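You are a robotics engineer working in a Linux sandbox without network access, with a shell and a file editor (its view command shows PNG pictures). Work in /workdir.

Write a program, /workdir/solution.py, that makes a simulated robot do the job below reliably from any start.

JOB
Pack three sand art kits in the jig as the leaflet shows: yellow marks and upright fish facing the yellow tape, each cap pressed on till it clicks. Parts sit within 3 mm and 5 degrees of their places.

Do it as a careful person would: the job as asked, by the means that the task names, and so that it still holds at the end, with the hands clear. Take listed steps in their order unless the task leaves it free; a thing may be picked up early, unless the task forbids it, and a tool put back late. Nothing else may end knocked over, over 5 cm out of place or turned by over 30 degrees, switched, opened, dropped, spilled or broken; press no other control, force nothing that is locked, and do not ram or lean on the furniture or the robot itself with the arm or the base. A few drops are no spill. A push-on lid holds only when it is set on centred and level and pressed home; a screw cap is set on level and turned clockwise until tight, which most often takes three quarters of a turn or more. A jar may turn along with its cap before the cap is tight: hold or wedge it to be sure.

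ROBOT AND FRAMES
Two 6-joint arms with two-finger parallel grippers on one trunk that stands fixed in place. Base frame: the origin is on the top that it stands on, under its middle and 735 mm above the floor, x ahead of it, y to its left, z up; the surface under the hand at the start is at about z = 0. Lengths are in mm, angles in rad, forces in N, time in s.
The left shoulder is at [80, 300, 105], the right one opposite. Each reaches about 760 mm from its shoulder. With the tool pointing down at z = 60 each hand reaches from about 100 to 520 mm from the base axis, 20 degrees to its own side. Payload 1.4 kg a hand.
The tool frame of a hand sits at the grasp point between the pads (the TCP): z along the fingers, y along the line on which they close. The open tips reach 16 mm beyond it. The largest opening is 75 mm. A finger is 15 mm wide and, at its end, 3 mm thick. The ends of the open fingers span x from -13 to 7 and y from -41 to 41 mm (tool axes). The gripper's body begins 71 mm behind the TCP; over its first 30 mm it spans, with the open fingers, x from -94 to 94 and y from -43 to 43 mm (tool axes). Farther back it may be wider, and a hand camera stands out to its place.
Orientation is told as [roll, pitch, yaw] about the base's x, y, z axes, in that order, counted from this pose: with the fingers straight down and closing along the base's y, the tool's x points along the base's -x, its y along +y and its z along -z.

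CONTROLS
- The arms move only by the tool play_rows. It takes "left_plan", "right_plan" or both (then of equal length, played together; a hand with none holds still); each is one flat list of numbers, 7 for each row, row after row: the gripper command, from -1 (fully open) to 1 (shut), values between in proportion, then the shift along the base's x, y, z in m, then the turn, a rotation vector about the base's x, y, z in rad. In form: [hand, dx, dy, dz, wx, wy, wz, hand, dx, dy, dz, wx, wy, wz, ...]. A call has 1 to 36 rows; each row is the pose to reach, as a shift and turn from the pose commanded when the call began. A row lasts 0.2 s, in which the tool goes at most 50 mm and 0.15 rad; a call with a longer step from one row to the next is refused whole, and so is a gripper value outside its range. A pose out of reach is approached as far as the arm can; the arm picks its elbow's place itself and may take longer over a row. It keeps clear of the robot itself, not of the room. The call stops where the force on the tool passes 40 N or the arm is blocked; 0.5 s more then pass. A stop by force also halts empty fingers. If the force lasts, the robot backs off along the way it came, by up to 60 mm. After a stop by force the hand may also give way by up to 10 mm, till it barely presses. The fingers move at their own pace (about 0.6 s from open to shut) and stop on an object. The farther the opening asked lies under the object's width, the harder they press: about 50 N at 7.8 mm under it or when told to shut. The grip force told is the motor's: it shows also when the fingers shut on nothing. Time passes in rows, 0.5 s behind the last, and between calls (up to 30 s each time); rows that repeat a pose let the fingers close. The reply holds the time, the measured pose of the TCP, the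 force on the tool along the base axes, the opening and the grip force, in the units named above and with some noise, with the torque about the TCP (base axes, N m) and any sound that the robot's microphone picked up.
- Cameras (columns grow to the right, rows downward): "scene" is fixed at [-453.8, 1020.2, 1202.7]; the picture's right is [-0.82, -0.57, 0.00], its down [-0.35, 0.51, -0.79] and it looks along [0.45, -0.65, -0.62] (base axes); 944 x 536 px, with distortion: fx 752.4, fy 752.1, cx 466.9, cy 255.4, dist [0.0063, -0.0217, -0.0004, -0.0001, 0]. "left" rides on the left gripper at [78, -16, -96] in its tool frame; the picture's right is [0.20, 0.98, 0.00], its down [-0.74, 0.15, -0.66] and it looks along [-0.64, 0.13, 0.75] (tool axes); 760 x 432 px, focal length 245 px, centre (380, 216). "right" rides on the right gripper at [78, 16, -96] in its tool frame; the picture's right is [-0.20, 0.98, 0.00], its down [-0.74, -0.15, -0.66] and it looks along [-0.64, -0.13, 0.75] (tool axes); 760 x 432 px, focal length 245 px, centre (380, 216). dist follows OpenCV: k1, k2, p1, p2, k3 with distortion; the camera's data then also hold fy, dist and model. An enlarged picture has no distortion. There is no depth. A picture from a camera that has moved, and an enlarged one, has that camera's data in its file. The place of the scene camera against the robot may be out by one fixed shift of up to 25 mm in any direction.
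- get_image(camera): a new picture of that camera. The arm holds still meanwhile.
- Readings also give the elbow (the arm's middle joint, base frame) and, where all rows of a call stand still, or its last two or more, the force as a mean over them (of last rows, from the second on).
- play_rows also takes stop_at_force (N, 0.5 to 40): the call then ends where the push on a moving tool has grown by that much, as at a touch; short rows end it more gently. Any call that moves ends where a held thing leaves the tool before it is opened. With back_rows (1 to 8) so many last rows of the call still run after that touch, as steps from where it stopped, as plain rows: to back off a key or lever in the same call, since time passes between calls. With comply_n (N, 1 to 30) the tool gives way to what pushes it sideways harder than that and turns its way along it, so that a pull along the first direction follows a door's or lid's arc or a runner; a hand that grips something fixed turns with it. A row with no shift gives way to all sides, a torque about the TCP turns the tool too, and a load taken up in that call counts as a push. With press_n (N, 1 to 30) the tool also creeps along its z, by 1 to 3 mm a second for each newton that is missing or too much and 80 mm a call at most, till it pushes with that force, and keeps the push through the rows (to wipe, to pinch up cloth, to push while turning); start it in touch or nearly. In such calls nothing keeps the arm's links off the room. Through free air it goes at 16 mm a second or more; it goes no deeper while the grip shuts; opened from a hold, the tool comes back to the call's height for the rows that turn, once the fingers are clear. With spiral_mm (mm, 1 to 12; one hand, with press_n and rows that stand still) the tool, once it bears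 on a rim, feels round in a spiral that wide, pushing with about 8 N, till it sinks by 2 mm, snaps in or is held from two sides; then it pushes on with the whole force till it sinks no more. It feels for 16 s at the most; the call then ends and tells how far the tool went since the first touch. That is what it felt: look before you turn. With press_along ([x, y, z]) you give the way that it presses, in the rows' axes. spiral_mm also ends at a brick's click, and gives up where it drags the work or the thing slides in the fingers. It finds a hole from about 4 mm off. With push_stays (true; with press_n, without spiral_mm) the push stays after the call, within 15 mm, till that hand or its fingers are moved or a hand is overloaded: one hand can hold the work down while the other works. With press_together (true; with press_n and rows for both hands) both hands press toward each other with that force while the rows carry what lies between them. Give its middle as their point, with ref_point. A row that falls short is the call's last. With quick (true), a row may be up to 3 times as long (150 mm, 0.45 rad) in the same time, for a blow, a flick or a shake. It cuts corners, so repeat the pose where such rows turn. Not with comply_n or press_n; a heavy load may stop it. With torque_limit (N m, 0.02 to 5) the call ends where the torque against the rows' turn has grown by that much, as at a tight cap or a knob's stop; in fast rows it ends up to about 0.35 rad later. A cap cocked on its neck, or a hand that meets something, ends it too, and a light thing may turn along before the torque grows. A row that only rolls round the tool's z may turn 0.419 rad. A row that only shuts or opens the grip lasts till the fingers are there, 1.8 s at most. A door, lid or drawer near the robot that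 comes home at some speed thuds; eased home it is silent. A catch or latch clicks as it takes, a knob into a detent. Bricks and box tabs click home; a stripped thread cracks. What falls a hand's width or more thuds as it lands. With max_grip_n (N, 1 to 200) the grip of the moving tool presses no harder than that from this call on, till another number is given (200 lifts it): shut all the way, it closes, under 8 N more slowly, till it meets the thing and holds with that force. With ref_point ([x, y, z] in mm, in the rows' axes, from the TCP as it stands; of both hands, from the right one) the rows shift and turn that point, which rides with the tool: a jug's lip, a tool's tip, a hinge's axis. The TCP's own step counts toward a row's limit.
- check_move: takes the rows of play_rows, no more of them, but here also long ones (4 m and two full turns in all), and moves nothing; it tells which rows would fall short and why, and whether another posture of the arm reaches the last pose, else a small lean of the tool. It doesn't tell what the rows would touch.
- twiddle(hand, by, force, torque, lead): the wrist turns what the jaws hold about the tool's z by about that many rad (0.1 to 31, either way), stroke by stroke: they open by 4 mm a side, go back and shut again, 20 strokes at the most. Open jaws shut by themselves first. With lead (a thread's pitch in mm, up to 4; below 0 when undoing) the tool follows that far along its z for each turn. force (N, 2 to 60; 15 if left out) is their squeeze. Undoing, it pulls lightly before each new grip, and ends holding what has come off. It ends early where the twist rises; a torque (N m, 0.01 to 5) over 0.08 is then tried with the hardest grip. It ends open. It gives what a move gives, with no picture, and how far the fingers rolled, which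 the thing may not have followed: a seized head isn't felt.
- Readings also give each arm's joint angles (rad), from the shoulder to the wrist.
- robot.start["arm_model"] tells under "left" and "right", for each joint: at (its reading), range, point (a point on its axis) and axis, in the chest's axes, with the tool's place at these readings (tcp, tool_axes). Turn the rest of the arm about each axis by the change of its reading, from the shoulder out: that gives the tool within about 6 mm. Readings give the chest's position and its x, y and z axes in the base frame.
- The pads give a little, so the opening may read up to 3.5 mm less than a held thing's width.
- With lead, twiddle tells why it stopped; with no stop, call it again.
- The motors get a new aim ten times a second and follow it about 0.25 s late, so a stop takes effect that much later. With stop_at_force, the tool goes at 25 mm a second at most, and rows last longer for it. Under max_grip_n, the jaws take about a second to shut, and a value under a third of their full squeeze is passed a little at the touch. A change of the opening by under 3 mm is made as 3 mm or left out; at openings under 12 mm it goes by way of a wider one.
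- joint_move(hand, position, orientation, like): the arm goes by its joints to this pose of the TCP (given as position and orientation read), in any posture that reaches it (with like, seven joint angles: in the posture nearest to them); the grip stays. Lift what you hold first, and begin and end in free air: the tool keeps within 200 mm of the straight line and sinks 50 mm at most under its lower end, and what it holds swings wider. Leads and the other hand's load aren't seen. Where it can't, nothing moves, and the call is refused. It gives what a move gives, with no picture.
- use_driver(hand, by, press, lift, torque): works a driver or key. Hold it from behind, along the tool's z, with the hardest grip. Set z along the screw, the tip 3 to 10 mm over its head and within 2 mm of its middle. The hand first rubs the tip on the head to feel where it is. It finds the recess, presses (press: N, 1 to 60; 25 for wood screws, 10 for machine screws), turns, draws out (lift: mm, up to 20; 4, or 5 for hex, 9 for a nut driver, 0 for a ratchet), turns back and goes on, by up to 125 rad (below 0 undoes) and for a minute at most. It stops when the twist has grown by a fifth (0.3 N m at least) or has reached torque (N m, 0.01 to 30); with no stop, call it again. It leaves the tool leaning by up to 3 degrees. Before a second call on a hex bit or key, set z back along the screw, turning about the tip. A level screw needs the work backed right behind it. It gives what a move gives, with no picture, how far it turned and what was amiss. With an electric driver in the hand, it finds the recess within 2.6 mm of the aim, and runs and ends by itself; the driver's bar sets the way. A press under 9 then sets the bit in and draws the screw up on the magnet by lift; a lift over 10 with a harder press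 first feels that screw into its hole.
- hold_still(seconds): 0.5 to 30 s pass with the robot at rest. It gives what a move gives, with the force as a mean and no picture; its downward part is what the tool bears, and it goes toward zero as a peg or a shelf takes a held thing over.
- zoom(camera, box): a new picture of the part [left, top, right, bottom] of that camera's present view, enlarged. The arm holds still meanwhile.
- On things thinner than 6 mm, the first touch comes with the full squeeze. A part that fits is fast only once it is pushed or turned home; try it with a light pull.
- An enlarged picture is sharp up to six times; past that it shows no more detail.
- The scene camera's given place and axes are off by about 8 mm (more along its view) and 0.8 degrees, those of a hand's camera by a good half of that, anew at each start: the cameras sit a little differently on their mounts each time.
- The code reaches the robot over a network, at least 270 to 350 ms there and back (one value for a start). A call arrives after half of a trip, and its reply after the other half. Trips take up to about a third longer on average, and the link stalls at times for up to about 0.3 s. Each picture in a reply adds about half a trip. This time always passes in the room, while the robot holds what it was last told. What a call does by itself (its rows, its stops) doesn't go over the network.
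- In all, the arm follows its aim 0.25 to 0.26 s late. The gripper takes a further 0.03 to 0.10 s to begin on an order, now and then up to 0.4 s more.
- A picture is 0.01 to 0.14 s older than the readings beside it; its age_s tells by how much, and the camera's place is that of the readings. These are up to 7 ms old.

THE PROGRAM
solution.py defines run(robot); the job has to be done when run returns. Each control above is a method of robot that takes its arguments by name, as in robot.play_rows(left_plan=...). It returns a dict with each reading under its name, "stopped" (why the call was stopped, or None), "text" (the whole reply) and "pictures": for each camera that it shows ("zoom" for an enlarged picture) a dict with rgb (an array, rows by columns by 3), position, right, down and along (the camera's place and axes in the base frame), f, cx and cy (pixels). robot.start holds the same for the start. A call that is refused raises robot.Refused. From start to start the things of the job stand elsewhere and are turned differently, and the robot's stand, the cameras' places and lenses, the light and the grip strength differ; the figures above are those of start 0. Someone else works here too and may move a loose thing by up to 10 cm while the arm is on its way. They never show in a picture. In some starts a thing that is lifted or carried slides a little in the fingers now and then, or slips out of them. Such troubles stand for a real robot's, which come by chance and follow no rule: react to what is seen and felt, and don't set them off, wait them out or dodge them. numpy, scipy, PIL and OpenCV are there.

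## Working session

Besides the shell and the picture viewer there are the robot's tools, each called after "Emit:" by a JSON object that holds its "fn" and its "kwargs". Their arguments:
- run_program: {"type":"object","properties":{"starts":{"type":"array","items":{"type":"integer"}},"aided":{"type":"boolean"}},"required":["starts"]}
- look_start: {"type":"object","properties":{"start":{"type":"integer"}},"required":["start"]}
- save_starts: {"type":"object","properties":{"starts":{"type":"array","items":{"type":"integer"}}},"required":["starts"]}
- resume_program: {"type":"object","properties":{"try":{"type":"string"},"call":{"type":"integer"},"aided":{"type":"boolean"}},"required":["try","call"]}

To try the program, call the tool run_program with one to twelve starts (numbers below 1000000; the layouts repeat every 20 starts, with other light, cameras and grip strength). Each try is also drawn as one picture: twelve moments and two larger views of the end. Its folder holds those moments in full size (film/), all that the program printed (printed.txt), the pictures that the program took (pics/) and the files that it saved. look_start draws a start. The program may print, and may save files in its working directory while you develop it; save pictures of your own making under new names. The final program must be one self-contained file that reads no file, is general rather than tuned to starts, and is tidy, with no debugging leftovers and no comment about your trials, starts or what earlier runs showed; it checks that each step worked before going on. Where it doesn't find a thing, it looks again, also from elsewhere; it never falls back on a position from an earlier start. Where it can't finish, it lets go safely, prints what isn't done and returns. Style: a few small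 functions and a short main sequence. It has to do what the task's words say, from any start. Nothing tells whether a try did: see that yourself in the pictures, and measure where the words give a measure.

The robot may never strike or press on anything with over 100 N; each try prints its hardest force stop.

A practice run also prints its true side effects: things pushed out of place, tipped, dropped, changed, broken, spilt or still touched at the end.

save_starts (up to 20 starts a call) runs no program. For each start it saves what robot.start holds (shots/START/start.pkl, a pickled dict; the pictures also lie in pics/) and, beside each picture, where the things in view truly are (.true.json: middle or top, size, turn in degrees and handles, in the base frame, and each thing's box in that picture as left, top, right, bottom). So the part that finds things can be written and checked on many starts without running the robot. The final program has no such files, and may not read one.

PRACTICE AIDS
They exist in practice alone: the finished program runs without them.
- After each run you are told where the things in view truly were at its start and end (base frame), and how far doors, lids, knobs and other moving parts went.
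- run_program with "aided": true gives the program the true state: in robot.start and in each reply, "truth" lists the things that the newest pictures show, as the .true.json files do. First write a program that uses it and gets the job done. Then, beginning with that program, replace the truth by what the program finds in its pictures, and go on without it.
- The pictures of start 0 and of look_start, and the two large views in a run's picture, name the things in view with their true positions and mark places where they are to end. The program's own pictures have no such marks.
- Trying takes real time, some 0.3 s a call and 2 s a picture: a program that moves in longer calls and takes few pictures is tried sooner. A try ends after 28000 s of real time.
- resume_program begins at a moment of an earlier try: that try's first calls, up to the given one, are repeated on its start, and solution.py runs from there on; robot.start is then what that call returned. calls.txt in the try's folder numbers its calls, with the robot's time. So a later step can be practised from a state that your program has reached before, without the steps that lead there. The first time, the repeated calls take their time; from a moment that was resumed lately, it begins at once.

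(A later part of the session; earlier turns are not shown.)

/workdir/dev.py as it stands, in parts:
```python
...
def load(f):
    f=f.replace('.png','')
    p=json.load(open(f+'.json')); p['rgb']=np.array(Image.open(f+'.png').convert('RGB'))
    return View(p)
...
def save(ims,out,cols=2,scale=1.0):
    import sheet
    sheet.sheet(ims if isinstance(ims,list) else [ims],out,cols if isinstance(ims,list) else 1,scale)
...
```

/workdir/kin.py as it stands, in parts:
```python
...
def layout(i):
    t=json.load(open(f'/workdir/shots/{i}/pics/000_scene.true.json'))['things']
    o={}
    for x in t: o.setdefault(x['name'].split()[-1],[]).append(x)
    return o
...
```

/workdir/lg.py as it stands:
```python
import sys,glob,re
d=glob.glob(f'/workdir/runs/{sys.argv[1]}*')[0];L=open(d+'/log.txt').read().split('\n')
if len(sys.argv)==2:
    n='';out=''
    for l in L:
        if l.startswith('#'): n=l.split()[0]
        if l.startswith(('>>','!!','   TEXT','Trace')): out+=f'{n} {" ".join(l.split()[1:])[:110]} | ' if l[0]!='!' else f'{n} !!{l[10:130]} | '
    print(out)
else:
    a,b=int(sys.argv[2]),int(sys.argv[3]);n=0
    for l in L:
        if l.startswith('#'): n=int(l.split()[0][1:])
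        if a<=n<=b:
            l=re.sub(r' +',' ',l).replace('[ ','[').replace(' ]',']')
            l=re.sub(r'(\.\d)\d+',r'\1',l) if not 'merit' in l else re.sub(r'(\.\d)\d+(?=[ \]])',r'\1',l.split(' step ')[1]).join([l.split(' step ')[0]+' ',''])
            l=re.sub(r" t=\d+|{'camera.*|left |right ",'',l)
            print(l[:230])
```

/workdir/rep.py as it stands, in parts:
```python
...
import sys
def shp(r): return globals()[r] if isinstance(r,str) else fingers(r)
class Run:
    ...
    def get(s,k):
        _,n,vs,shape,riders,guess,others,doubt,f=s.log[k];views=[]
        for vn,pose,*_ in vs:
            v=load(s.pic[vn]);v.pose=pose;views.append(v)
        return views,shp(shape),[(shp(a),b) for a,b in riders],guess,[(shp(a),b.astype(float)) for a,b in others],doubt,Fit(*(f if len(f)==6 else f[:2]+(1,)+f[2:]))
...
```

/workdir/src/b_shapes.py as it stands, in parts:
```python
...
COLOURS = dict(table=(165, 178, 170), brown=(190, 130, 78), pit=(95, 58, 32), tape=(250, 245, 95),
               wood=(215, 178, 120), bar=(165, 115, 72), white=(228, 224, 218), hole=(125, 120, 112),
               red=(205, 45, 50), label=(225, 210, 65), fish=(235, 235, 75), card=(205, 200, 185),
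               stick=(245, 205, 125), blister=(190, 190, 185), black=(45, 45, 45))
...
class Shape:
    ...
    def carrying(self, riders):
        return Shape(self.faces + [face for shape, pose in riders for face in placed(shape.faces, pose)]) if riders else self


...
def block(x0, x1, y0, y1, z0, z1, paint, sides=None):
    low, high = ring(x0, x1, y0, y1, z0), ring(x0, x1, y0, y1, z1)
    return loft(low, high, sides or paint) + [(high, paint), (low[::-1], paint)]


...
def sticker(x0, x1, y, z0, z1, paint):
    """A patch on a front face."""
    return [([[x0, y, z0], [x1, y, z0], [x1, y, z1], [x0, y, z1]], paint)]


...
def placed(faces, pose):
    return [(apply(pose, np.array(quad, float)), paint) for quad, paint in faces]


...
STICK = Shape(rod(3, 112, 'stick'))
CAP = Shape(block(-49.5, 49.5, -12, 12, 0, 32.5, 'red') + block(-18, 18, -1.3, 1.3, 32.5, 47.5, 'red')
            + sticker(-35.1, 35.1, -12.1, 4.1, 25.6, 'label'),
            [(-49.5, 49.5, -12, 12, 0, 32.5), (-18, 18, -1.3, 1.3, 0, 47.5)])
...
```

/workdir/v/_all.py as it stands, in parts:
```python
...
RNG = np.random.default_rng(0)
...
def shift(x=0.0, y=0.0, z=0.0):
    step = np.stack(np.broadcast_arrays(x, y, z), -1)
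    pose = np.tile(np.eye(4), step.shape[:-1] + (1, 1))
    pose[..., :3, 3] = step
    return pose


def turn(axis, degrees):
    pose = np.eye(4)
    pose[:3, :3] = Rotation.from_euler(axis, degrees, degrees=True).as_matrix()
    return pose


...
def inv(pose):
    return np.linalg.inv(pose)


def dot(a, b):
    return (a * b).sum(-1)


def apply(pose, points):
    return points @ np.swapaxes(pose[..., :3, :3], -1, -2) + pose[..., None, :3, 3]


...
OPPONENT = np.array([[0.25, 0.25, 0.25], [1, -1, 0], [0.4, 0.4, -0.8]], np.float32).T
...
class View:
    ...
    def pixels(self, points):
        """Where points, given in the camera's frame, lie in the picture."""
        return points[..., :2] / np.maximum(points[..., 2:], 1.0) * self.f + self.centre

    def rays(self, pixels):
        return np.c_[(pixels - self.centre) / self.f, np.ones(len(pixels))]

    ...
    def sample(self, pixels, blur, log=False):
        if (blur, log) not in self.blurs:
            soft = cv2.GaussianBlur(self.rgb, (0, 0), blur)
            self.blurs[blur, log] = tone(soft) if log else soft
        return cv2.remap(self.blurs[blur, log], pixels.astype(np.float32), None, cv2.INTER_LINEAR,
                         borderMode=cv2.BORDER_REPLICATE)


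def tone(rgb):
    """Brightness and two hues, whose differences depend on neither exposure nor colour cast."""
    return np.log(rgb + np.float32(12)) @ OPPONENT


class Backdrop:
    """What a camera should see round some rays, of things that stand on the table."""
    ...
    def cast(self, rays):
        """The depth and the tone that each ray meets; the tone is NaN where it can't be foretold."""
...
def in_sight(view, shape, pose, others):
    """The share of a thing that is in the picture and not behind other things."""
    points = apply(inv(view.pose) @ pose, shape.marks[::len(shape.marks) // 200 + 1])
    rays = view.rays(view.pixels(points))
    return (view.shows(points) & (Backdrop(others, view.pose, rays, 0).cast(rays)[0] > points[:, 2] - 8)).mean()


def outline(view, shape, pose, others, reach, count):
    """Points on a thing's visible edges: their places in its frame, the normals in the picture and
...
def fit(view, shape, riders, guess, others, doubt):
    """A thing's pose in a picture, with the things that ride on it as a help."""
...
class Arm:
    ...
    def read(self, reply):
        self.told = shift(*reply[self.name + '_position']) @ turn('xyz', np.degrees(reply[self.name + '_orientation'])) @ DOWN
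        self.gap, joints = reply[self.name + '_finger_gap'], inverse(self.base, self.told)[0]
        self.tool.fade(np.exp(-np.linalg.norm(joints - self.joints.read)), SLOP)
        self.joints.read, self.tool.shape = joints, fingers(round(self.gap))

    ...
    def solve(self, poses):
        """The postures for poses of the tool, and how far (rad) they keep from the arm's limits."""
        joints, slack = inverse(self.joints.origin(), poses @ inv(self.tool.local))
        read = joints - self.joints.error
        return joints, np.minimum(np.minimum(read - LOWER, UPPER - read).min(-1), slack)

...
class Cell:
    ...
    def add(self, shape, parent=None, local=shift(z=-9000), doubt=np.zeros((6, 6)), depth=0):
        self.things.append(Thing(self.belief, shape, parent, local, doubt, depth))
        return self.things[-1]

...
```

View /workdir/v/a.png

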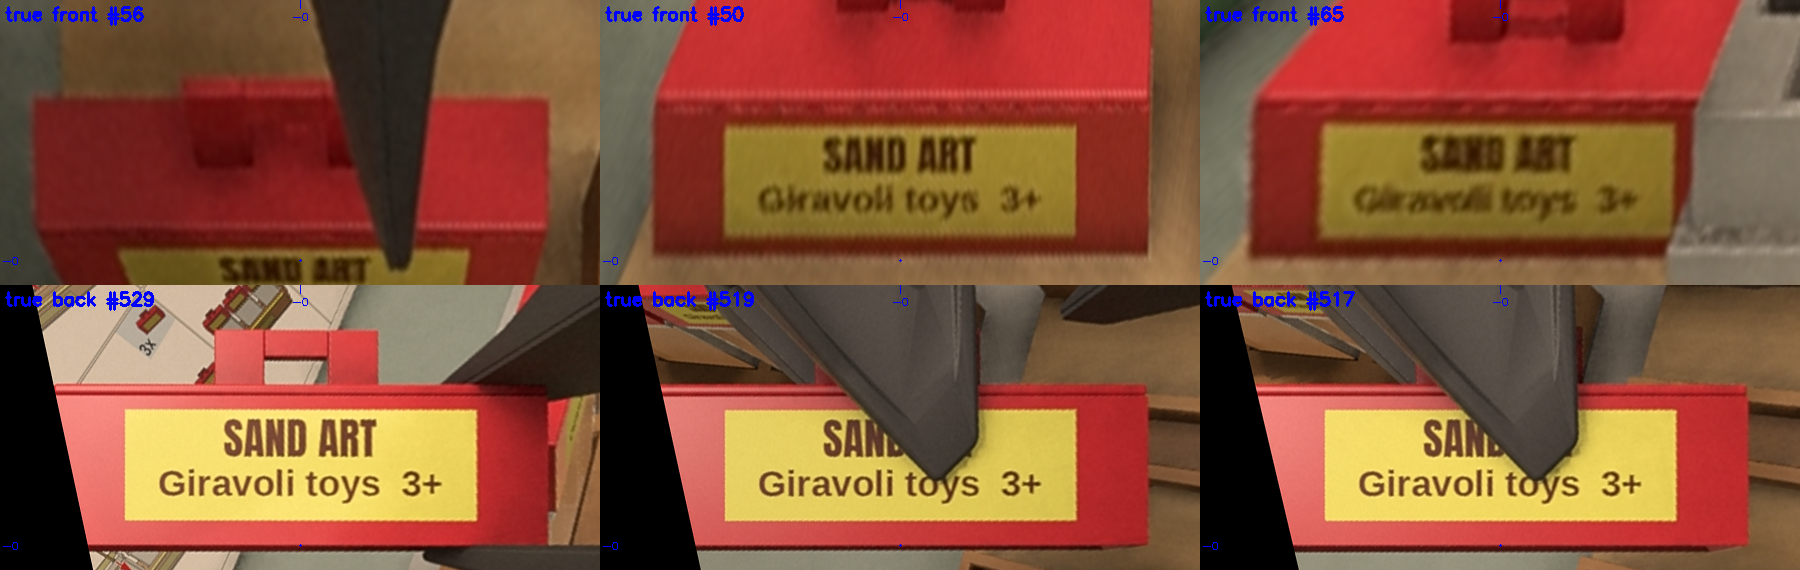

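```bash
cd /workdir && python - <<'E'
import json,glob
d=json.load(open(glob.glob('shots/4/pics/*scene*.true.json')[0]))
print([x for x in (d if isinstance(d,list) else d.get('things',d)) if 'cap' in json.dumps(x)[:200]][:3])
from kin import layout
for i in range(20):
    L=layout(i);print(i,[(round(c['yaw']),round(c['tilt'])) for c in L['cap']],round(L['case'][0]['yaw']),end=' | ')
E
grep -n "def layout" -A14 kin.py | cut -c1-200
```

```text
[{'name': 'red header cap', 'centre': [215.0, 255.0, 33.0], 'size': [99.0, 24.0, 48.0], 'yaw': -90.0, 'tilt': 0, 'foot_top_z': [9.0, 57.0], 'box': [285, 448, 346, 507]}, {'name': 'red header cap', 'centre': [307.0, 295.0, 21.0], 'size': [99.0, 24.0, 48.0], 'yaw': 118.0, 'tilt': 90, 'foot_top_z': [9.0, 33.0], 'box': [239, 429, 285, 495]}, {'name': 'red header cap', 'centre': [408.0, 254.0, 21.0], 'size': [99.0, 24.0, 48.0], 'yaw': 38.0, 'tilt': 90, 'foot_top_z': [9.0, 33.0], 'box': [204, 399, 269, 428]}]
0 [(-90, 0), (113, 90), (-93, 90)] -90 | 1 [(-91, 0), (99, 90), (-144, 90)] -91 | 2 [(-94, 0), (-171, 90), (-94, 0)] -94 | 3 [(55, 90), (-91, 0), (-176, 90)] -91 | 4 [(-90, 0), (118, 90), (38, 90)] -90 | 5 [(-90, 0), (-105, 90), (-52, 90)] -90 | 6 [(8, 90), (6, 90), (61, 90)] -90 | 7 [(176, 90), (-85, 0), (-85, 0)] -85 | 8 [(-87, 0), (-85, 90), (74, 90)] -87 | 9 [(-131, 90), (-90, 0), (-90, 0)] -90 | 10 [(-90, 0), (-90, 0), (-90, 0)] -90 | 11 [(-90, 0), (-90, 0), (-13, 90)] -90 | 12 [(-90, 0), (-90, 0), (-50, 90)] -90 | 13 [(-96, 0), (-100, 90), (96, 90)] -96 | 14 [(-90, 0), (82, 90), (155, 90)] -90 | 15 [(9, 90), (-92, 0), (-163, 90)] -92 | 16 [(78, 90), (-92, 90), (88, 90)] -95 | 17 [(-88, 0), (-88, 0), (141, 97)] -88 | 18 [(105, 90), (-90, 0), (-89, 90)] -90 | 19 [(-91, 0), (-90, 90), (-91, 0)] -91 | 34:def layout(i):
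35-    t=json.load(open(f'/workdir/shots/{i}/pics/000_scene.true.json'))['things']
36-    o={}
37-    for x in t: o.setdefault(x['name'].split()[-1],[]).append(x)
38-    return o
39-def fk(hand,q):
40-    a,q2,q3,q4,q5,q6=q
41-    er=np.array([np.cos(a),np.sin(a),0]);et=np.array([-np.sin(a),np.cos(a),0]);ez=np.array([0,0,1.])
42-    e=1.811-q2-q3;pitch=np.pi-q2-q3-q4
43-    d=er*np.sin(pitch)-ez*np.cos(pitch)
44-    W=BASE[hand]+er*(20+264*np.sin(q2)+252.25*np.cos(e))+ez*(264*np.cos(q2)+252.25*np.sin(e))+74*d
45-    z=d*np.cos(q5)+et*np.sin(q5);x0=-(er*np.cos(pitch)+ez*np.sin(pitch));y0=np.cross(z,x0)
46-    x=x0*np.cos(q6)+y0*np.sin(q6)
47-    return W+44*x+166.4*z,np.stack([x,np.cross(z,x),z],1)
```

```bash
cd /workdir && python - <<'E'
from kin import layout
print({(k,round(c['yaw']-L['case'][0]['yaw']*(k=='case')),round(c['tilt'])) for i in range(20) for L in [layout(i)] for k in('case','board','strip') for c in L[k] if 'leaf' not in c['name']})
E
python lg.py 011_start0 | cut -c1-2500; python lg.py 011_start1 0 9 | cut -c1-200
```

```text
{('board', -90, 1), ('board', -90, 2), ('strip', -90, 0), ('case', 0, 0)}
 survey | #4 locate JIG[ 0. 0. -9000.] | #8 locate RACK[ 0. 0. -9000.] | #12 locate TRAY[ 0. 0. -9000.] | #44 locate CAP[ 0. 0. -9000.] | #49 locate CAP[ 0. 0. -9000.] | #54 locate CAP[ 0. 0. -9000.] | #64 take left case CASE[374. 138. 11.] 94 | #77 put left case | #96 take right case CASE[214. 138. 11.] 97 | #110 hand_over right left case 128 | #112 take left case CASE[442. 22. 420.] 128 | #126 hand_over left right case 31 | #129 take right case CASE[408. 83. 346.] 31 | #144 put right case | #162 take left case CASE[295. 137. 11.] 31 | #176 hand_over left right case 128 | #178 take right case CASE[ 366. -127. 390.] 128 | #191 hand_over right left case 96 |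 #195 take left case CASE[439. -68. 468.] 96 | #210 put left case | #228 take right board BOARD[ 295. -377. 12.] 66 | #241 put right board | #258 take right board BOARD[ 375. -377. 12.] 60 | #272 put right board | #292 take right board BOARD[ 215. -378. 12.] 66 | #306 put right board | #323 take right strip STRIP[ 214. -461. 12.] 32 | #337 put right strip | #354 take right strip STRIP[ 294. -461. 12.] 32 | #368 put right strip | #385 take right strip STRIP[ 374. -461. 12.] 7 | #399 put right strip | #402 !! the place for a strip is not where it was | #402 put right strip | #404 !! the place for a strip is not where it was | #404 put right strip | #406 !! the place for a strip is not where it was | #406 (most recent call last): | 
>> survey 
#1 rows=3 d=[-26.3 0.1 107.3] p=[370.7 297.6 230.] f=[1.7 -0.1 0.9] gap=75.0 
#2 rows=14 d=[-317.6 239.0 -46.6] p=[53.6 536.5 186.8] f=[0.6 1.4 2.4] gap=75.0 
#3 rows=3 d=[-26.2 -5.8 107.3] p=[361.5 -223.6 231.3] f=[0.9 0.1 0.1] gap=75.0 
#4 rows=14 d=[-308.4 -313.0 -47.9] p=[244.1 -439.9 225.7] f=[-1.4 2.2 -2.2] gap=75.0 {'stopped': 'stopped in row 12 (hand): the arm was blocked (hand on something outside); the commanded pose is now t
 TEXT the forearm leant on something, up to 26 N | stops so far: 1 | stopped in row 12 (hand): the arm was blocked (hand on something outside); the commanded pose is now the measured one
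!! SETBACK stopped in row 12 (hand): the arm was blocked (hand on something outside); the commanded pose is now the measured one
Traceback (most recent call last):
 File "solution.py", line 1305, in run
 try: _run(Rec(robot))
 ~~~~^^^^^^^^^^^^
 File "solution.py", line 1238, in run
 survey(cell)
 ~~~~~~^^^^^^
 File "solution.py", line 1292, in g
 say('>>',name,*[getattr(x,'name',None) or (nm(x.shape)+str(x.world()[:3,3].round()) if isinstance(x,Thing) else x if isinstance(x,(int,np.integer)) else '') for x in a]);return f(*a,**k)
 ~^^^^^^^^
 File "solution.py", line 1048, in survey
 arm.park()
 ~~~~~~~~^^
 File "solution.py", line 887, in park
 self.travel(rest)
 ~~~~~~~~~~~^^^^^^
 File "solution.py", line 874, in travel
 self.follow(find_way(*ends, free))
 ~~~~~~~~~~~^^^^^^^^^^^^^^^^^^^^^^^
 File "solution.py", line 854, in follow
 self.play(np.c_[chunk[:, :3, 3] - origin[:3, 3], untwist(chunk @ inv(origin))[:, 3:]])
 ~~~~~~~~~^^^^^^^^^^^^^^^^^^^^^^^^^^^^^^^^^^^^^^^^^^^^^^^^^^^^^^^^^^^^^^^^^^^^^^^^^^^^^
 File "solution.py", line 841, in play
 raise Setback(reply['stopped'])
<run_path>.Setback: stopped in row 12 (hand): the arm was blocked (hand on something outside); the commanded pose is now the measured one
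END JIG [0. -0.0 -8979.9] 0.0 False
END RACK [0. 0. -8983.2] 0.0 False
END TRAY [0. 0. -8987.5] 0.0 False
END CASE [58. -80.0 -8935.] 0.0 False
END BOARD [-50. -80. -8929.5] 0.0 False
END STRIP [33. -80. -8933.] 0.0 False
END STICK [85. -80. -8932.] 0.0 False
END CASE [58. -0.0 -8935.] 0.0 False
END BOARD [-50. 0. -8929.5] 0.0 False
END STRIP [33. 0. -8933.] 0.0 False
END STICK [85. 0. -8932.] 0.0 False
END CASE [58. 79.9 -8935.] 0.0 False
END BOARD [-50. 80. -8929.5] 0.0 False
END STRIP [33. 80. -8933.] 0.0 False
END STICK [85. 80. -8932.] 0.0 False
ARM [0. 0. 0. 0. 0. 0.] [0. 0. 0.] [79.2 -15.5 -96.1]
ARM [0. 0. 0. 0. 0. 0.] [0. 0. 0.] [78.4 16.8 -96.2]
```

View /workdir/runs/011_start0/film.png

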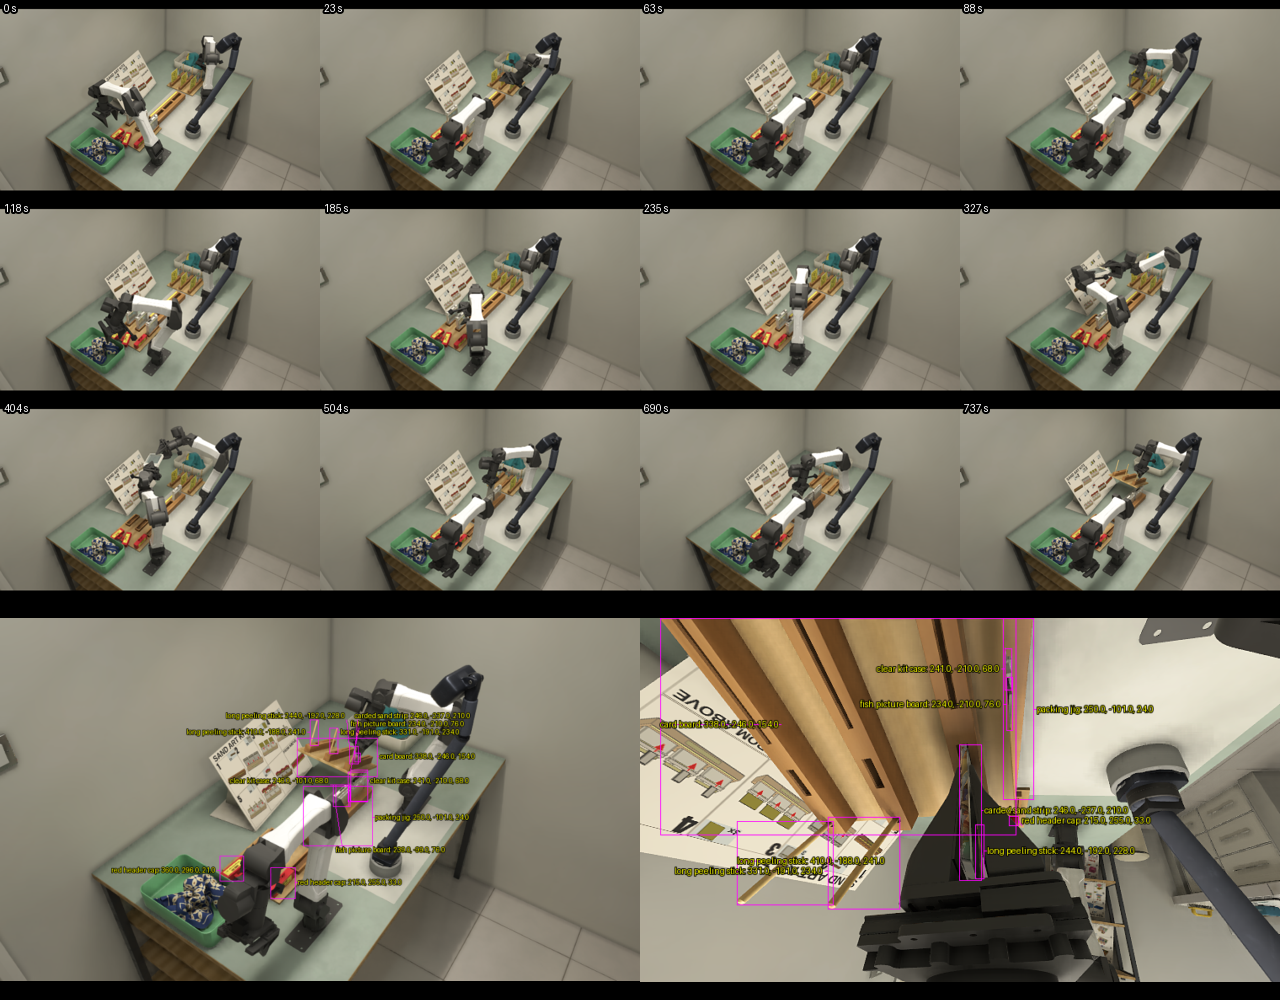

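```bash
cd /workdir && python lg.py 011_start0 388 400 | cut -c1-140; python - <<'E'
from PIL import Image
import glob
f=sorted(glob.glob('runs/011_start1/film/*'));a=Image.open(f[-1]);b=Image.open('shots/1/pics/000_scene.png');print(a.size,b.size)
im=Image.new('RGB',(a.size[0]+b.size[0],max(a.size[1],b.size[1])));im.paste(a,(0,0));im.paste(b,(a.size[0],0));im.save('v/a.png')
E
```

```text
#388 rows=13 d=[-11.5 -220.3 -3.0] p=[376.3 -428.4 170.3] f=[-1.4 0.6 -1.6] gap=33.8 
#389 get_image 
#390 zoom 
 fit[728] STRIP merit 0.59 n 300 sh 0.91 [-2.3 -0.1 1.3 -0.5 -0.0 -2.7] sd [2.5 2.4 1.4 2.5 1.5 3.0]
#391 rows=2 d=[0.0 -5.8 -21.9] p=[375. -434.9 148.7] f=[1.6 -0.7 1.3] gap=33.8 
#392 zoom 
 fit[731] STRIP merit 0.49 n 300 sh 0.86 [-0.7 0.5 -0.1 -0.2 0.4 -0.2] sd [1.9 0.9 1.1 0.3 0.9 0.3]
#393 rows=6 d=[1.0 -19.2 -72.8] p=[376.2 -455.1 78.9] f=[-1.5 1.2 -0.4] gap=33.8 
#394 zoom 
 fit[734] STRIP merit 0.51 n 300 sh 0.85 [-0.8 -0.7 -0.5 -0.9 0.1 -0.6] sd [1.8 1.2 1.2 0.4 0.8 0.4]
#395 rows=1 d=[-0.2 -0.1 -9.6] p=[375.4 -455.3 68.5] f=[-2.1 0.8 -0.2] gap=33.8 
#396 rows=1 d=[0.4 -0.9 -3.1] p=[376. -455.5 65.5] f=[0.2 0.1 0.2] gap=33.8 
#397 rows=1 d=[0. 0. 0.] p=[375.4 -455.7 62.7] f=[-0.7 0.2 -0.7] gap=4.9 {'max_grip_n': 30} 
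#398 rows=5 d=[-0.2 0.1 38.5] p=[380.6 -457.9 92.1] f=[-1.9 0.7 -6.4] gap=4.9 
#399 rows=2 d=[-5.6 2.2 24.0] p=[375.9 -455.9 113.7] f=[-0.8 -0.1 -5.9] gap=4.9 
>> put strip 
#400 rows=14 d=[-72.5 142.6 65.] p=[298.5 -306.1 182.8] f=[0.4 -1.1 -3.3] gap=4.9 
(640, 400) (944, 536)
```

View /workdir/v/a.png

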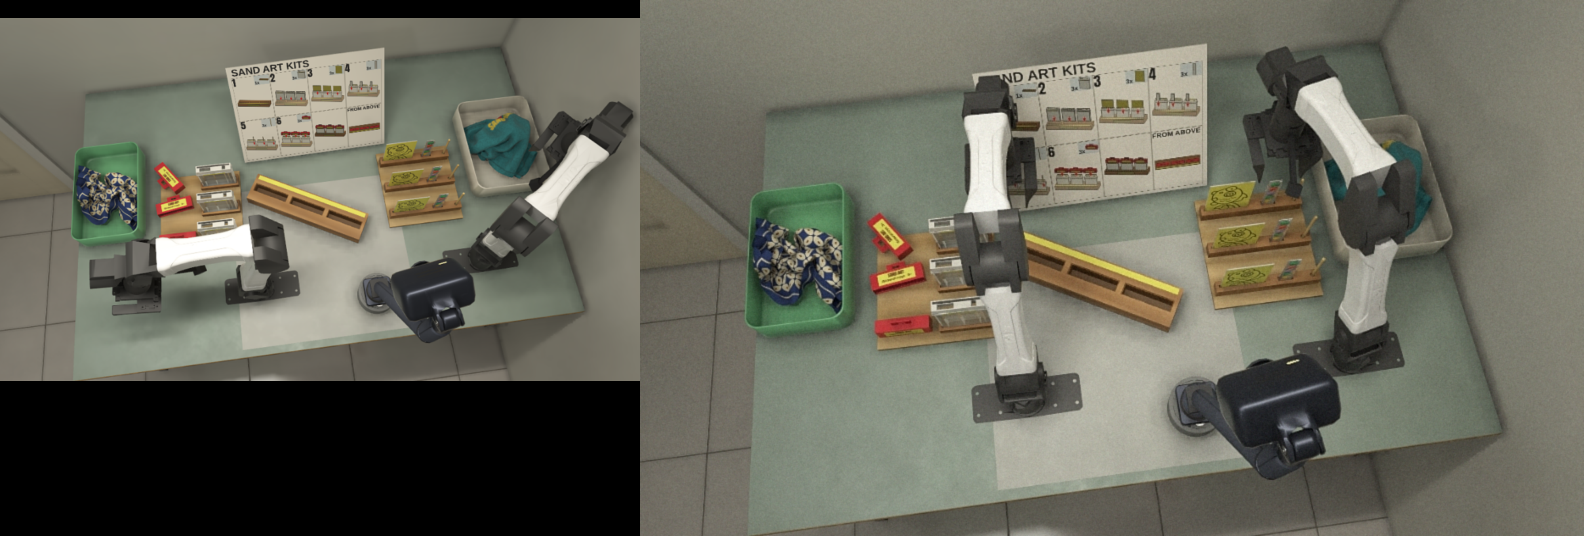

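```bash
cd /workdir && python - <<'E'
def sub(f,a,b):
    s=open(f).read();assert a in s,(f,a);open(f,'w').write(s.replace(a,b))
sub('src/b_shapes.py',"""            + sticker(-35.1, 35.1, -12.1, 4.1, 25.6, 'label'),""","""            + [face for yaw in (0, 180) for face in placed(sticker(-35.1, 35.1, -12.1, 4.9, 27, 'label'), turn('z', yaw))],""")
sub('src/b_shapes.py',"block(-18, 18, -1.3, 1.3, 32.5, 47.5, 'red')","block(-18, 18, -1.3, 1.3, 32.5, 47.5, 'red')")
E
cat > d1.py <<'E'
"""dataset of true and false fits: python d1.py out RUN..."""
from rep import *
def faces(view,things,rays):
    """paint and world normal met by each ray"""
    B=Backdrop(things,view.pose,rays,.05);quads=np.concatenate([apply(p,s.quads) for s,p in things]);paint=np.concatenate([s.paint for s,_ in things])
    keep=B.tones.copy();n=len(keep);B.tones=np.arange(n)[:,None]*1.;idx=B.cast(rays)[1][:,0].astype(int)
    nz=np.vstack([B.normal@view.pose[:3,:3].T,[0,0,1]])
    # recover paints by tone
    names=list(COLOURS);light=np.r_[.68+.32*nz[:-1,2],1]
    cand=tone(np.array([COLOURS[k] for k in names])[None]*np.where(np.array(names)=='black',1,light[:,None])[...,None])
    pi=np.nan_to_num(np.abs(cand-keep[:,None]).sum(2),nan=9).argmin(1)
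    return np.array(names)[pi][idx],nz[idx]
def record(view,shape,riders,pose,others):
    W=shape.carrying(riders);m,n,c=outline(view,W,pose,others,2,300)
    if len(m)<30: return None
    px=view.pixels(apply(inv(view.pose)@pose,m));side=[view.sample((px+n*r)[None],1.,True)[0] for r in(2,-2)]
    (pa,na),(pb,nb)=[faces(view,[(W,pose)]+others,view.rays(px+n*r)) for r in(2,-2)]
    across=np.arange(-7,7.1,.5);line=px[:,None]+across[:,None]*n[:,None]
    prof=sum(view.sample(line+k*n[:,None,::-1]*(-1,1),.8) for k in(-2,0,2))/3
    return dict(a=side[0],b=side[1],c=c,pa=pa,pb=pb,na=na,nb=nb,prof=tone(prof).astype(np.float16),share=in_sight(view,W,pose,others))
if __name__=='__main__':
  out=[]
  for name in sys.argv[2:]:
    r=Run(name);idx=[int(l.split(']')[0][8:]) for l in open(r.dir+'/log.txt') if l.startswith('    fit[')];cnt={}
    for k in RNG.permutation(idx):
        l=r.log[k];key=l[3] if isinstance(l[3],str) else 'fingers'
        if cnt.get(key,0)>=22: continue
        views,shape,riders,g,others,doubt,f=r.get(k);v=views[0]
        rec=record(v,shape,riders,f.pose,others)
        if rec is None: continue
        cnt[key]=cnt.get(key,0)+1;out.append(dict(rec,run=name,k=k,shape=key,true=True))
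        if key=='fingers': continue
        a=RNG.uniform(0,6.3);d=RNG.uniform(25,100) if key in('JIG','RACK','TRAY') else RNG.uniform(15,45)
        G=shift(d*np.cos(a),d*np.sin(a))@g@turn('z',RNG.normal()*10)
        f2=fit(v,shape,riders,G,others,doubt)
        if np.linalg.norm(f2.pose[:3,3]-f.pose[:3,3])<10: continue
        rec=record(v,shape,riders,f2.pose,others)
        if rec: out.append(dict(rec,run=name,k=k,shape=key,true=False))
  pickle.dump(out,open(sys.argv[1],'wb'));print(len(out))
E
export OMP_NUM_THREADS=1 OPENBLAS_NUM_THREADS=1; sed -i "s/def shp(r): return globals()\[r\]/def shp(r): return globals().get(r,LINK)/" rep.py; (python d1.py v/ds1.pkl 011_start10 011_start4 & sleep 2; python d1.py v/ds2.pkl 011_start0 010_start10; wait) 2>&1 | tail -5
```

```text
501
696
```

```bash
cd /workdir && cat > d2.py <<'E'
from dev import *
import sys,collections
D=sum([pickle.load(open(f,'rb')) for f in sys.argv[1:]],[])
T=[d for d in D if d['true']]
# per paint tone relative to what is modelled, by joint regression on edge changes
names=list(COLOURS);ix={n:i for i,n in enumerate(names)};N=len(names)
rows=[];ys=[]
for d in T:
    A=np.zeros((len(d['c']),N+2));r=np.arange(len(A))
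    np.add.at(A,(r,[ix[p] for p in d['pa']]),1);np.add.at(A,(r,[ix[p] for p in d['pb']]),-1)
    A[:,N]=d['na'][:,2]-d['nb'][:,2];A[:,N+1]=abs(d['na'][:,2])-abs(d['nb'][:,2]);rows.append(A);ys.append(d['a']-d['b'])
A=np.vstack(rows);Y=np.vstack(ys);t0=np.vstack([tone(np.array(list(COLOURS.values()),float)),[[.25,0,0],[0,0,0]]])
R=np.eye(N+2)*3.;R[0,0]=1e6;w=np.ones(len(A))
for _ in range(5):
    X=np.linalg.solve(A.T*w@A+R,A.T*w@Y+R@t0);res=Y-A@X;w=1/(1+(np.linalg.norm(res/(.25,.12,.12),axis=1))**2)
for n,x,t in zip(names,X,t0): print(n,int(abs(A[:,ix[n]]).sum()),(np.exp(x@inv(OPPONENT))-12).round(),COLOURS[n])
print(X[N:],'res sd',np.median(abs(res),0)*1.48,'old',np.median(abs(Y-np.vstack([d['c'] for d in T])),0)*1.48)
P=collections.defaultdict(list)
pa=np.concatenate([d['pa'] for d in T]);pb=np.concatenate([d['pb'] for d in T]);na=np.concatenate([d['na'][:,2] for d in T]);nb=np.concatenate([d['nb'][:,2] for d in T]);C=np.vstack([d['c'] for d in T])
for a,b,x,y,s,c in zip(pa,pb,na,nb,Y,C):
    k1,k2=(a,int(round(x))),(b,int(round(y)))
    P[(k1,k2) if k1<k2 else (k2,k1)].append(np.r_[s,c]*(1 if k1<k2 else -1))
for k,v in sorted(P.items(),key=lambda kv:-len(kv[1]))[:34]:
    v=np.array(v);print(f'{k[0][0]}{k[0][1]}/{k[1][0]}{k[1][1]}',len(v),'pred',np.median(v[:,3:],0),'seen',np.median(v[:,:3],0),'sd',v[:,:3].std(0))
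E
python d2.py v/ds1.pkl v/ds2.pkl | sed 's/  */ /g'
```

```text
table 41824 [165. 178. 170.] (165, 178, 170)
brown 20835 [160. 139. 103.] (190, 130, 78)
pit 9244 [104. 87. 64.] (95, 58, 32)
tape 5912 [216. 228. 138.] (250, 245, 95)
wood 22649 [174. 162. 128.] (215, 178, 120)
bar 21365 [158. 136. 104.] (165, 115, 72)
white 47607 [195. 204. 195.] (228, 224, 218)
hole 17509 [154. 157. 145.] (125, 120, 112)
red 8322 [196. 94. 96.] (205, 45, 50)
label 3523 [219. 212. 152.] (225, 210, 65)
fish 9318 [227. 236. 159.] (235, 235, 75)
card 17174 [188. 196. 185.] (205, 200, 185)
stick 12324 [239. 228. 183.] (245, 205, 125)
blister 18153 [201. 209. 199.] (190, 190, 185)
black 16711 [88. 91. 87.] (45, 45, 45)
[[ 0.09 0. -0.01]
 [ 0.08 -0.02 -0.02]] res sd [0.2 0.04 0.06] old [0.29 0.09 0.13]
white0/white1 8643 pred [-0.27 -0. -0. ] seen [-0.06 0.01 0.02] sd [0.2 0.03 0.04]
black0/table1 8517 pred [-0.87 0.07 -0.01] seen [-0.59 0.04 0.03] sd [0.26 0.11 0.07]
hole0/white1 7703 pred [-0.7 0.02 0.03] seen [-0.31 0.02 0.04] sd [0.24 0.04 0.06]
stick0/table1 6421 pred [-0.21 0.24 0.42] seen [0.03 0.14 0.22] sd [0.16 0.1 0.11]
blister0/card0 5119 pred [-0.04 -0.02 -0.05] seen [ 0.03 -0. -0. ] sd [0.16 0.05 0.05]
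brown1/tape1 4148 pred [-0.26 0.33 -0.2 ] seen [-0.24 0.19 -0.09] sd [0.09 0.05 0.1 ]
table1/wood1 4043 pred [ 0.02 -0.25 -0.36] seen [-0.02 -0.17 -0.22] sd [0.12 0.08 0.06]
brown1/table1 4017 pred [-0.22 0.42 0.5 ] seen [-0.08 0.19 0.29] sd [0.13 0.06 0.06]
bar1/wood1 3817 pred [-0.28 0.15 0.1 ] seen [-0.03 0.08 0.06] sd [0.14 0.05 0.05]
white1/white1 3660 pred [-0.06 -0. -0. ] seen [-0.02 0. 0. ] sd [0.28 0.03 0.07]
red0/red1 3504 pred [-0.24 -0.07 -0.02] seen [-0.08 -0.03 0.03] sd [0.24 0.29 0.07]
bar0/wood1 3385 pred [-0.53 0.14 0.08] seen [-0.38 0.12 0.14] sd [0.15 0.04 0.06]
brown1/white1 3312 pred [-0.4 0.34 0.48] seen [-0.38 0.18 0.26] sd [0.27 0.05 0.09]
card0/white0 3169 pred [-0.08 0.01 0.04] seen [-0.08 0. 0.02] sd [0.2 0.03 0.05]
fish0/white1 3097 pred [-0.48 -0.02 0.78] seen [-0.12 0.01 0.21] sd [0.28 0.03 0.15]
table1/white0 3065 pred [ 0.11 -0.09 -0.02] seen [ 0.11 -0.03 -0.05] sd [0.22 0.05 0.05]
card0/white1 3032 pred [-0.35 0.01 0.04] seen [-0.21 0.01 0.04] sd [0.24 0.03 0.05]
hole1/white1 2870 pred [-0.44 0.02 0.04] seen [-0.13 0.04 0.06] sd [0.22 0.06 0.1 ]
bar0/bar1 2695 pred [-0.25 -0.01 -0.02] seen [-0.38 0.05 0.09] sd [0.15 0.06 0.07]
table1/white1 2608 pred [-0.19 -0.09 -0.02] seen [-0. -0.03 -0.01] sd [0.31 0.08 0.09]
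fish0/white0 2393 pred [-0.22 -0.02 0.77] seen [ 0.12 -0. 0.29] sd [0.11 0.03 0.08]
bar1/pit0 2260 pred [ 0.66 -0.07 -0.03] seen [ 0.55 -0.08 -0.12] sd [0.22 0.06 0.07]
brown1/brown1 2031 pred [-0.07 -0. -0.01] seen [-0.25 0.01 0.01] sd [0.39 0.05 0.08]
table1/wood0 2003 pred [ 0.28 -0.24 -0.34] seen [ 0.38 -0.15 -0.25] sd [0.16 0.04 0.05]
red1/table1 1979 pred [-0.52 1.41 0.46] seen [-0.29 0.84 0.25] sd [0.27 0.21 0.08]
white1/wood1 1912 pred [ 0.21 -0.16 -0.34] seen [ 0.17 -0.12 -0.2 ] sd [0.23 0.1 0.09]
bar1/blister0 1835 pred [-0.09 0.33 0.44] seen [-0.16 0.11 0.14] sd [0.21 0.06 0.09]
brown1/white0 1784 pred [-0.13 0.34 0.48] seen [-0.23 0.17 0.21] sd [0.27 0.06 0.08]
hole0/hole1 1659 pred [-0.26 -0. -0. ] seen [-0.13 -0.01 -0.02] sd [0.19 0.06 0.08]
bar1/card0 1602 pred [-0.12 0.31 0.4 ] seen [-0.18 0.15 0.19] sd [0.26 0.05 0.08]
wood0/wood1 1578 pred [-0.27 -0. -0.01] seen [-0.36 -0.02 -0.01] sd [0.14 0.04 0.06]
blister0/table1 1535 pred [-0.2 0.07 0.01] seen [-0.09 0.03 0.03] sd [0.17 0.08 0.07]
black0/blister0 1508 pred [-0.69 0. -0.02] seen [-0.52 0.01 0.02] sd [0.18 0.04 0.04]
brown1/pit1 1475 pred [ 0.51 -0.07 -0.04] seen [0.31 0. 0.04] sd [0.18 0.05 0.07]
```

```bash
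cd /workdir && cat > d3.py <<'E'
from dev import *
import sys,collections
D=sum([pickle.load(open(f,'rb')) for f in sys.argv[1:]],[])
NEW=dict(table=(165,178,170),brown=(160,139,103),pit=(104,87,64),tape=(216,228,138),wood=(174,162,128),bar=(158,136,104),white=(195,204,195),hole=(150,153,142),red=(196,94,96),label=(219,212,140),fish=(227,236,159),card=(188,196,185),stick=(239,228,183),blister=(201,209,199),black=(85,88,85))
TN={k:tone(np.array(v,float)) for k,v in NEW.items()}
def pred(d,k=.17):
    f=lambda p,n:np.array([TN[x] for x in p])+np.outer(np.where(p=='black',1,np.maximum(n[:,2],0))-1,[k,-.02,-.03])
    return f(d['pa'],d['na'])-f(d['pb'],d['nb'])
def match(s,c,sc,eps=.002,cap=.4,pw=.5):
    s=s*sc;c=c*sc;size=dot(c,c);m=2*dot(s,c)/(dot(s,s)+size+eps);w=np.minimum(size**pw,cap);return m@w/w.sum()
def support(d,sc,tol=1.,thr=.008,wt=False):
    g=np.linalg.norm(np.gradient(d['prof'].astype(float)*sc,.5,axis=1),axis=2);x=np.arange(-7,7.1,.5)
    near=g[:,abs(x)<=tol].max(1);ring=g[:,(abs(x)>tol+.9)].mean(1)
    v=(near-ring)/(near+ring+thr);w=np.minimum(np.linalg.norm(pred(d)*sc,axis=1),.1)+1e-9 if wt else np.ones(len(v));return v@w/w.sum()
S=np.array([.35,1,.8])
V={'old':lambda d:match(d['a']-d['b'],d['c'],1),'new':lambda d:match(d['a']-d['b'],pred(d),1),
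 'sc':lambda d:match(d['a']-d['b'],pred(d),S,.001,.2),'sc2':lambda d:match(d['a']-d['b'],pred(d),S,.001,.03,1),'sc3':lambda d:match(d['a']-d['b'],pred(d),np.array([.55,1,.8]),.001,.03,1),
 'sup':lambda d:support(d,S),'supw':lambda d:support(d,S,wt=True),'mix':lambda d:(match(d['a']-d['b'],pred(d),S,.001,.03,1)+support(d,S,wt=True))/2}
for sh in('JIG','RACK','TRAY','CASE','BOARD','STRIP','STICK','CAP'):
    print(sh,sum(d['shape']==sh and d['true'] for d in D),end=': ')
    for n,f in V.items():
        t=np.array([f(d) for d in D if d['shape']==sh and d['true']]);u=np.array([f(d) for d in D if d['shape']==sh and not d['true']])
        print(f"{n} {np.quantile(t,.05):.2f}/{np.median(t):.2f}|{np.median(u):.2f}/{np.quantile(u,.95):.2f} {100*(t[:,None]<u).mean():.1f}%",end='  ')
    print()
E
python d3.py v/ds1.pkl v/ds2.pkl | sed 's/0\././g'
```

```text
JIG 88: old .42/.69|.03/.49 1.4%  new .54/.78|.04/.57 1.3%  sc .56/.81|.02/.58 1.1%  sc2 .62/.83|.03/.60 1.0%  sc3 .61/.81|.03/.60 1.1%  sup .31/.50|.05/.38 2.6%  supw .34/.52|.05/.40 2.6%  mix .51/.68|.04/.51 1.3%  
RACK 66: old .43/.60|.04/.16 .0%  new .46/.66|.04/.16 .0%  sc .54/.69|.02/.18 .0%  sc2 .55/.71|.02/.18 .0%  sc3 .52/.69|.02/.17 .0%  sup .33/.43|.06/.12 .0%  supw .34/.44|.05/.12 .0%  mix .46/.56|.04/.14 .0%  
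TRAY 79: old .45/.65|.03/.29 .2%  new .49/.71|.03/.30 .2%  sc .52/.75|.04/.28 .2%  sc2 .56/.78|.04/.31 .2%  sc3 .52/.76|.03/.29 .2%  sup .27/.43|.05/.15 .0%  supw .27/.44|.05/.15 .0%  mix .45/.61|.05/.24 .1%  
CASE 88: old .20/.44|.03/.17 1.6%  new .27/.55|.04/.20 1.3%  sc .32/.59|.04/.24 1.1%  sc2 .35/.67|.04/.25 .9%  sc3 .31/.61|.04/.22 1.1%  sup .18/.39|.05/.14 1.5%  supw .25/.41|.06/.14 2.0%  mix .31/.55|.04/.19 .9%  
BOARD 85: old .36/.57|.04/.32 1.0%  new .44/.68|.06/.44 1.0%  sc .53/.76|.06/.46 .6%  sc2 .62/.82|.05/.48 .4%  sc3 .56/.76|.05/.46 .3%  sup .28/.52|.06/.25 .8%  supw .22/.54|.06/.27 .7%  mix .51/.68|.05/.36 .3%  
STRIP 78: old .18/.46|.07/.35 5.7%  new .31/.61|.07/.42 3.8%  sc .32/.67|.09/.38 3.7%  sc2 .42/.73|.09/.43 3.1%  sc3 .38/.70|.09/.40 3.2%  sup .10/.25|.09/.31 15.0%  supw .21/.42|.09/.30 4.4%  mix .27/.57|.09/.33 3.5%  
STICK 39: old .47/.58|.04/.18 .0%  new .59/.76|.05/.26 .0%  sc .71/.85|.04/.32 .0%  sc2 .74/.86|.03/.36 .0%  sc3 .71/.82|.04/.31 .0%  sup .30/.59|.07/.15 .0%  supw .30/.59|.07/.17 .0%  mix .54/.73|.05/.24 .0%  
CAP 40: old .40/.48|.01/.09 .0%  new .57/.68|.02/.14 .0%  sc .62/.70|.02/.13 .0%  sc2 .66/.78|.01/.13 .0%  sc3 .61/.71|.01/.13 .0%  sup .38/.48|.05/.14 .0%  supw .40/.49|.05/.14 .0%  mix .56/.63|.03/.13 .0%  
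```

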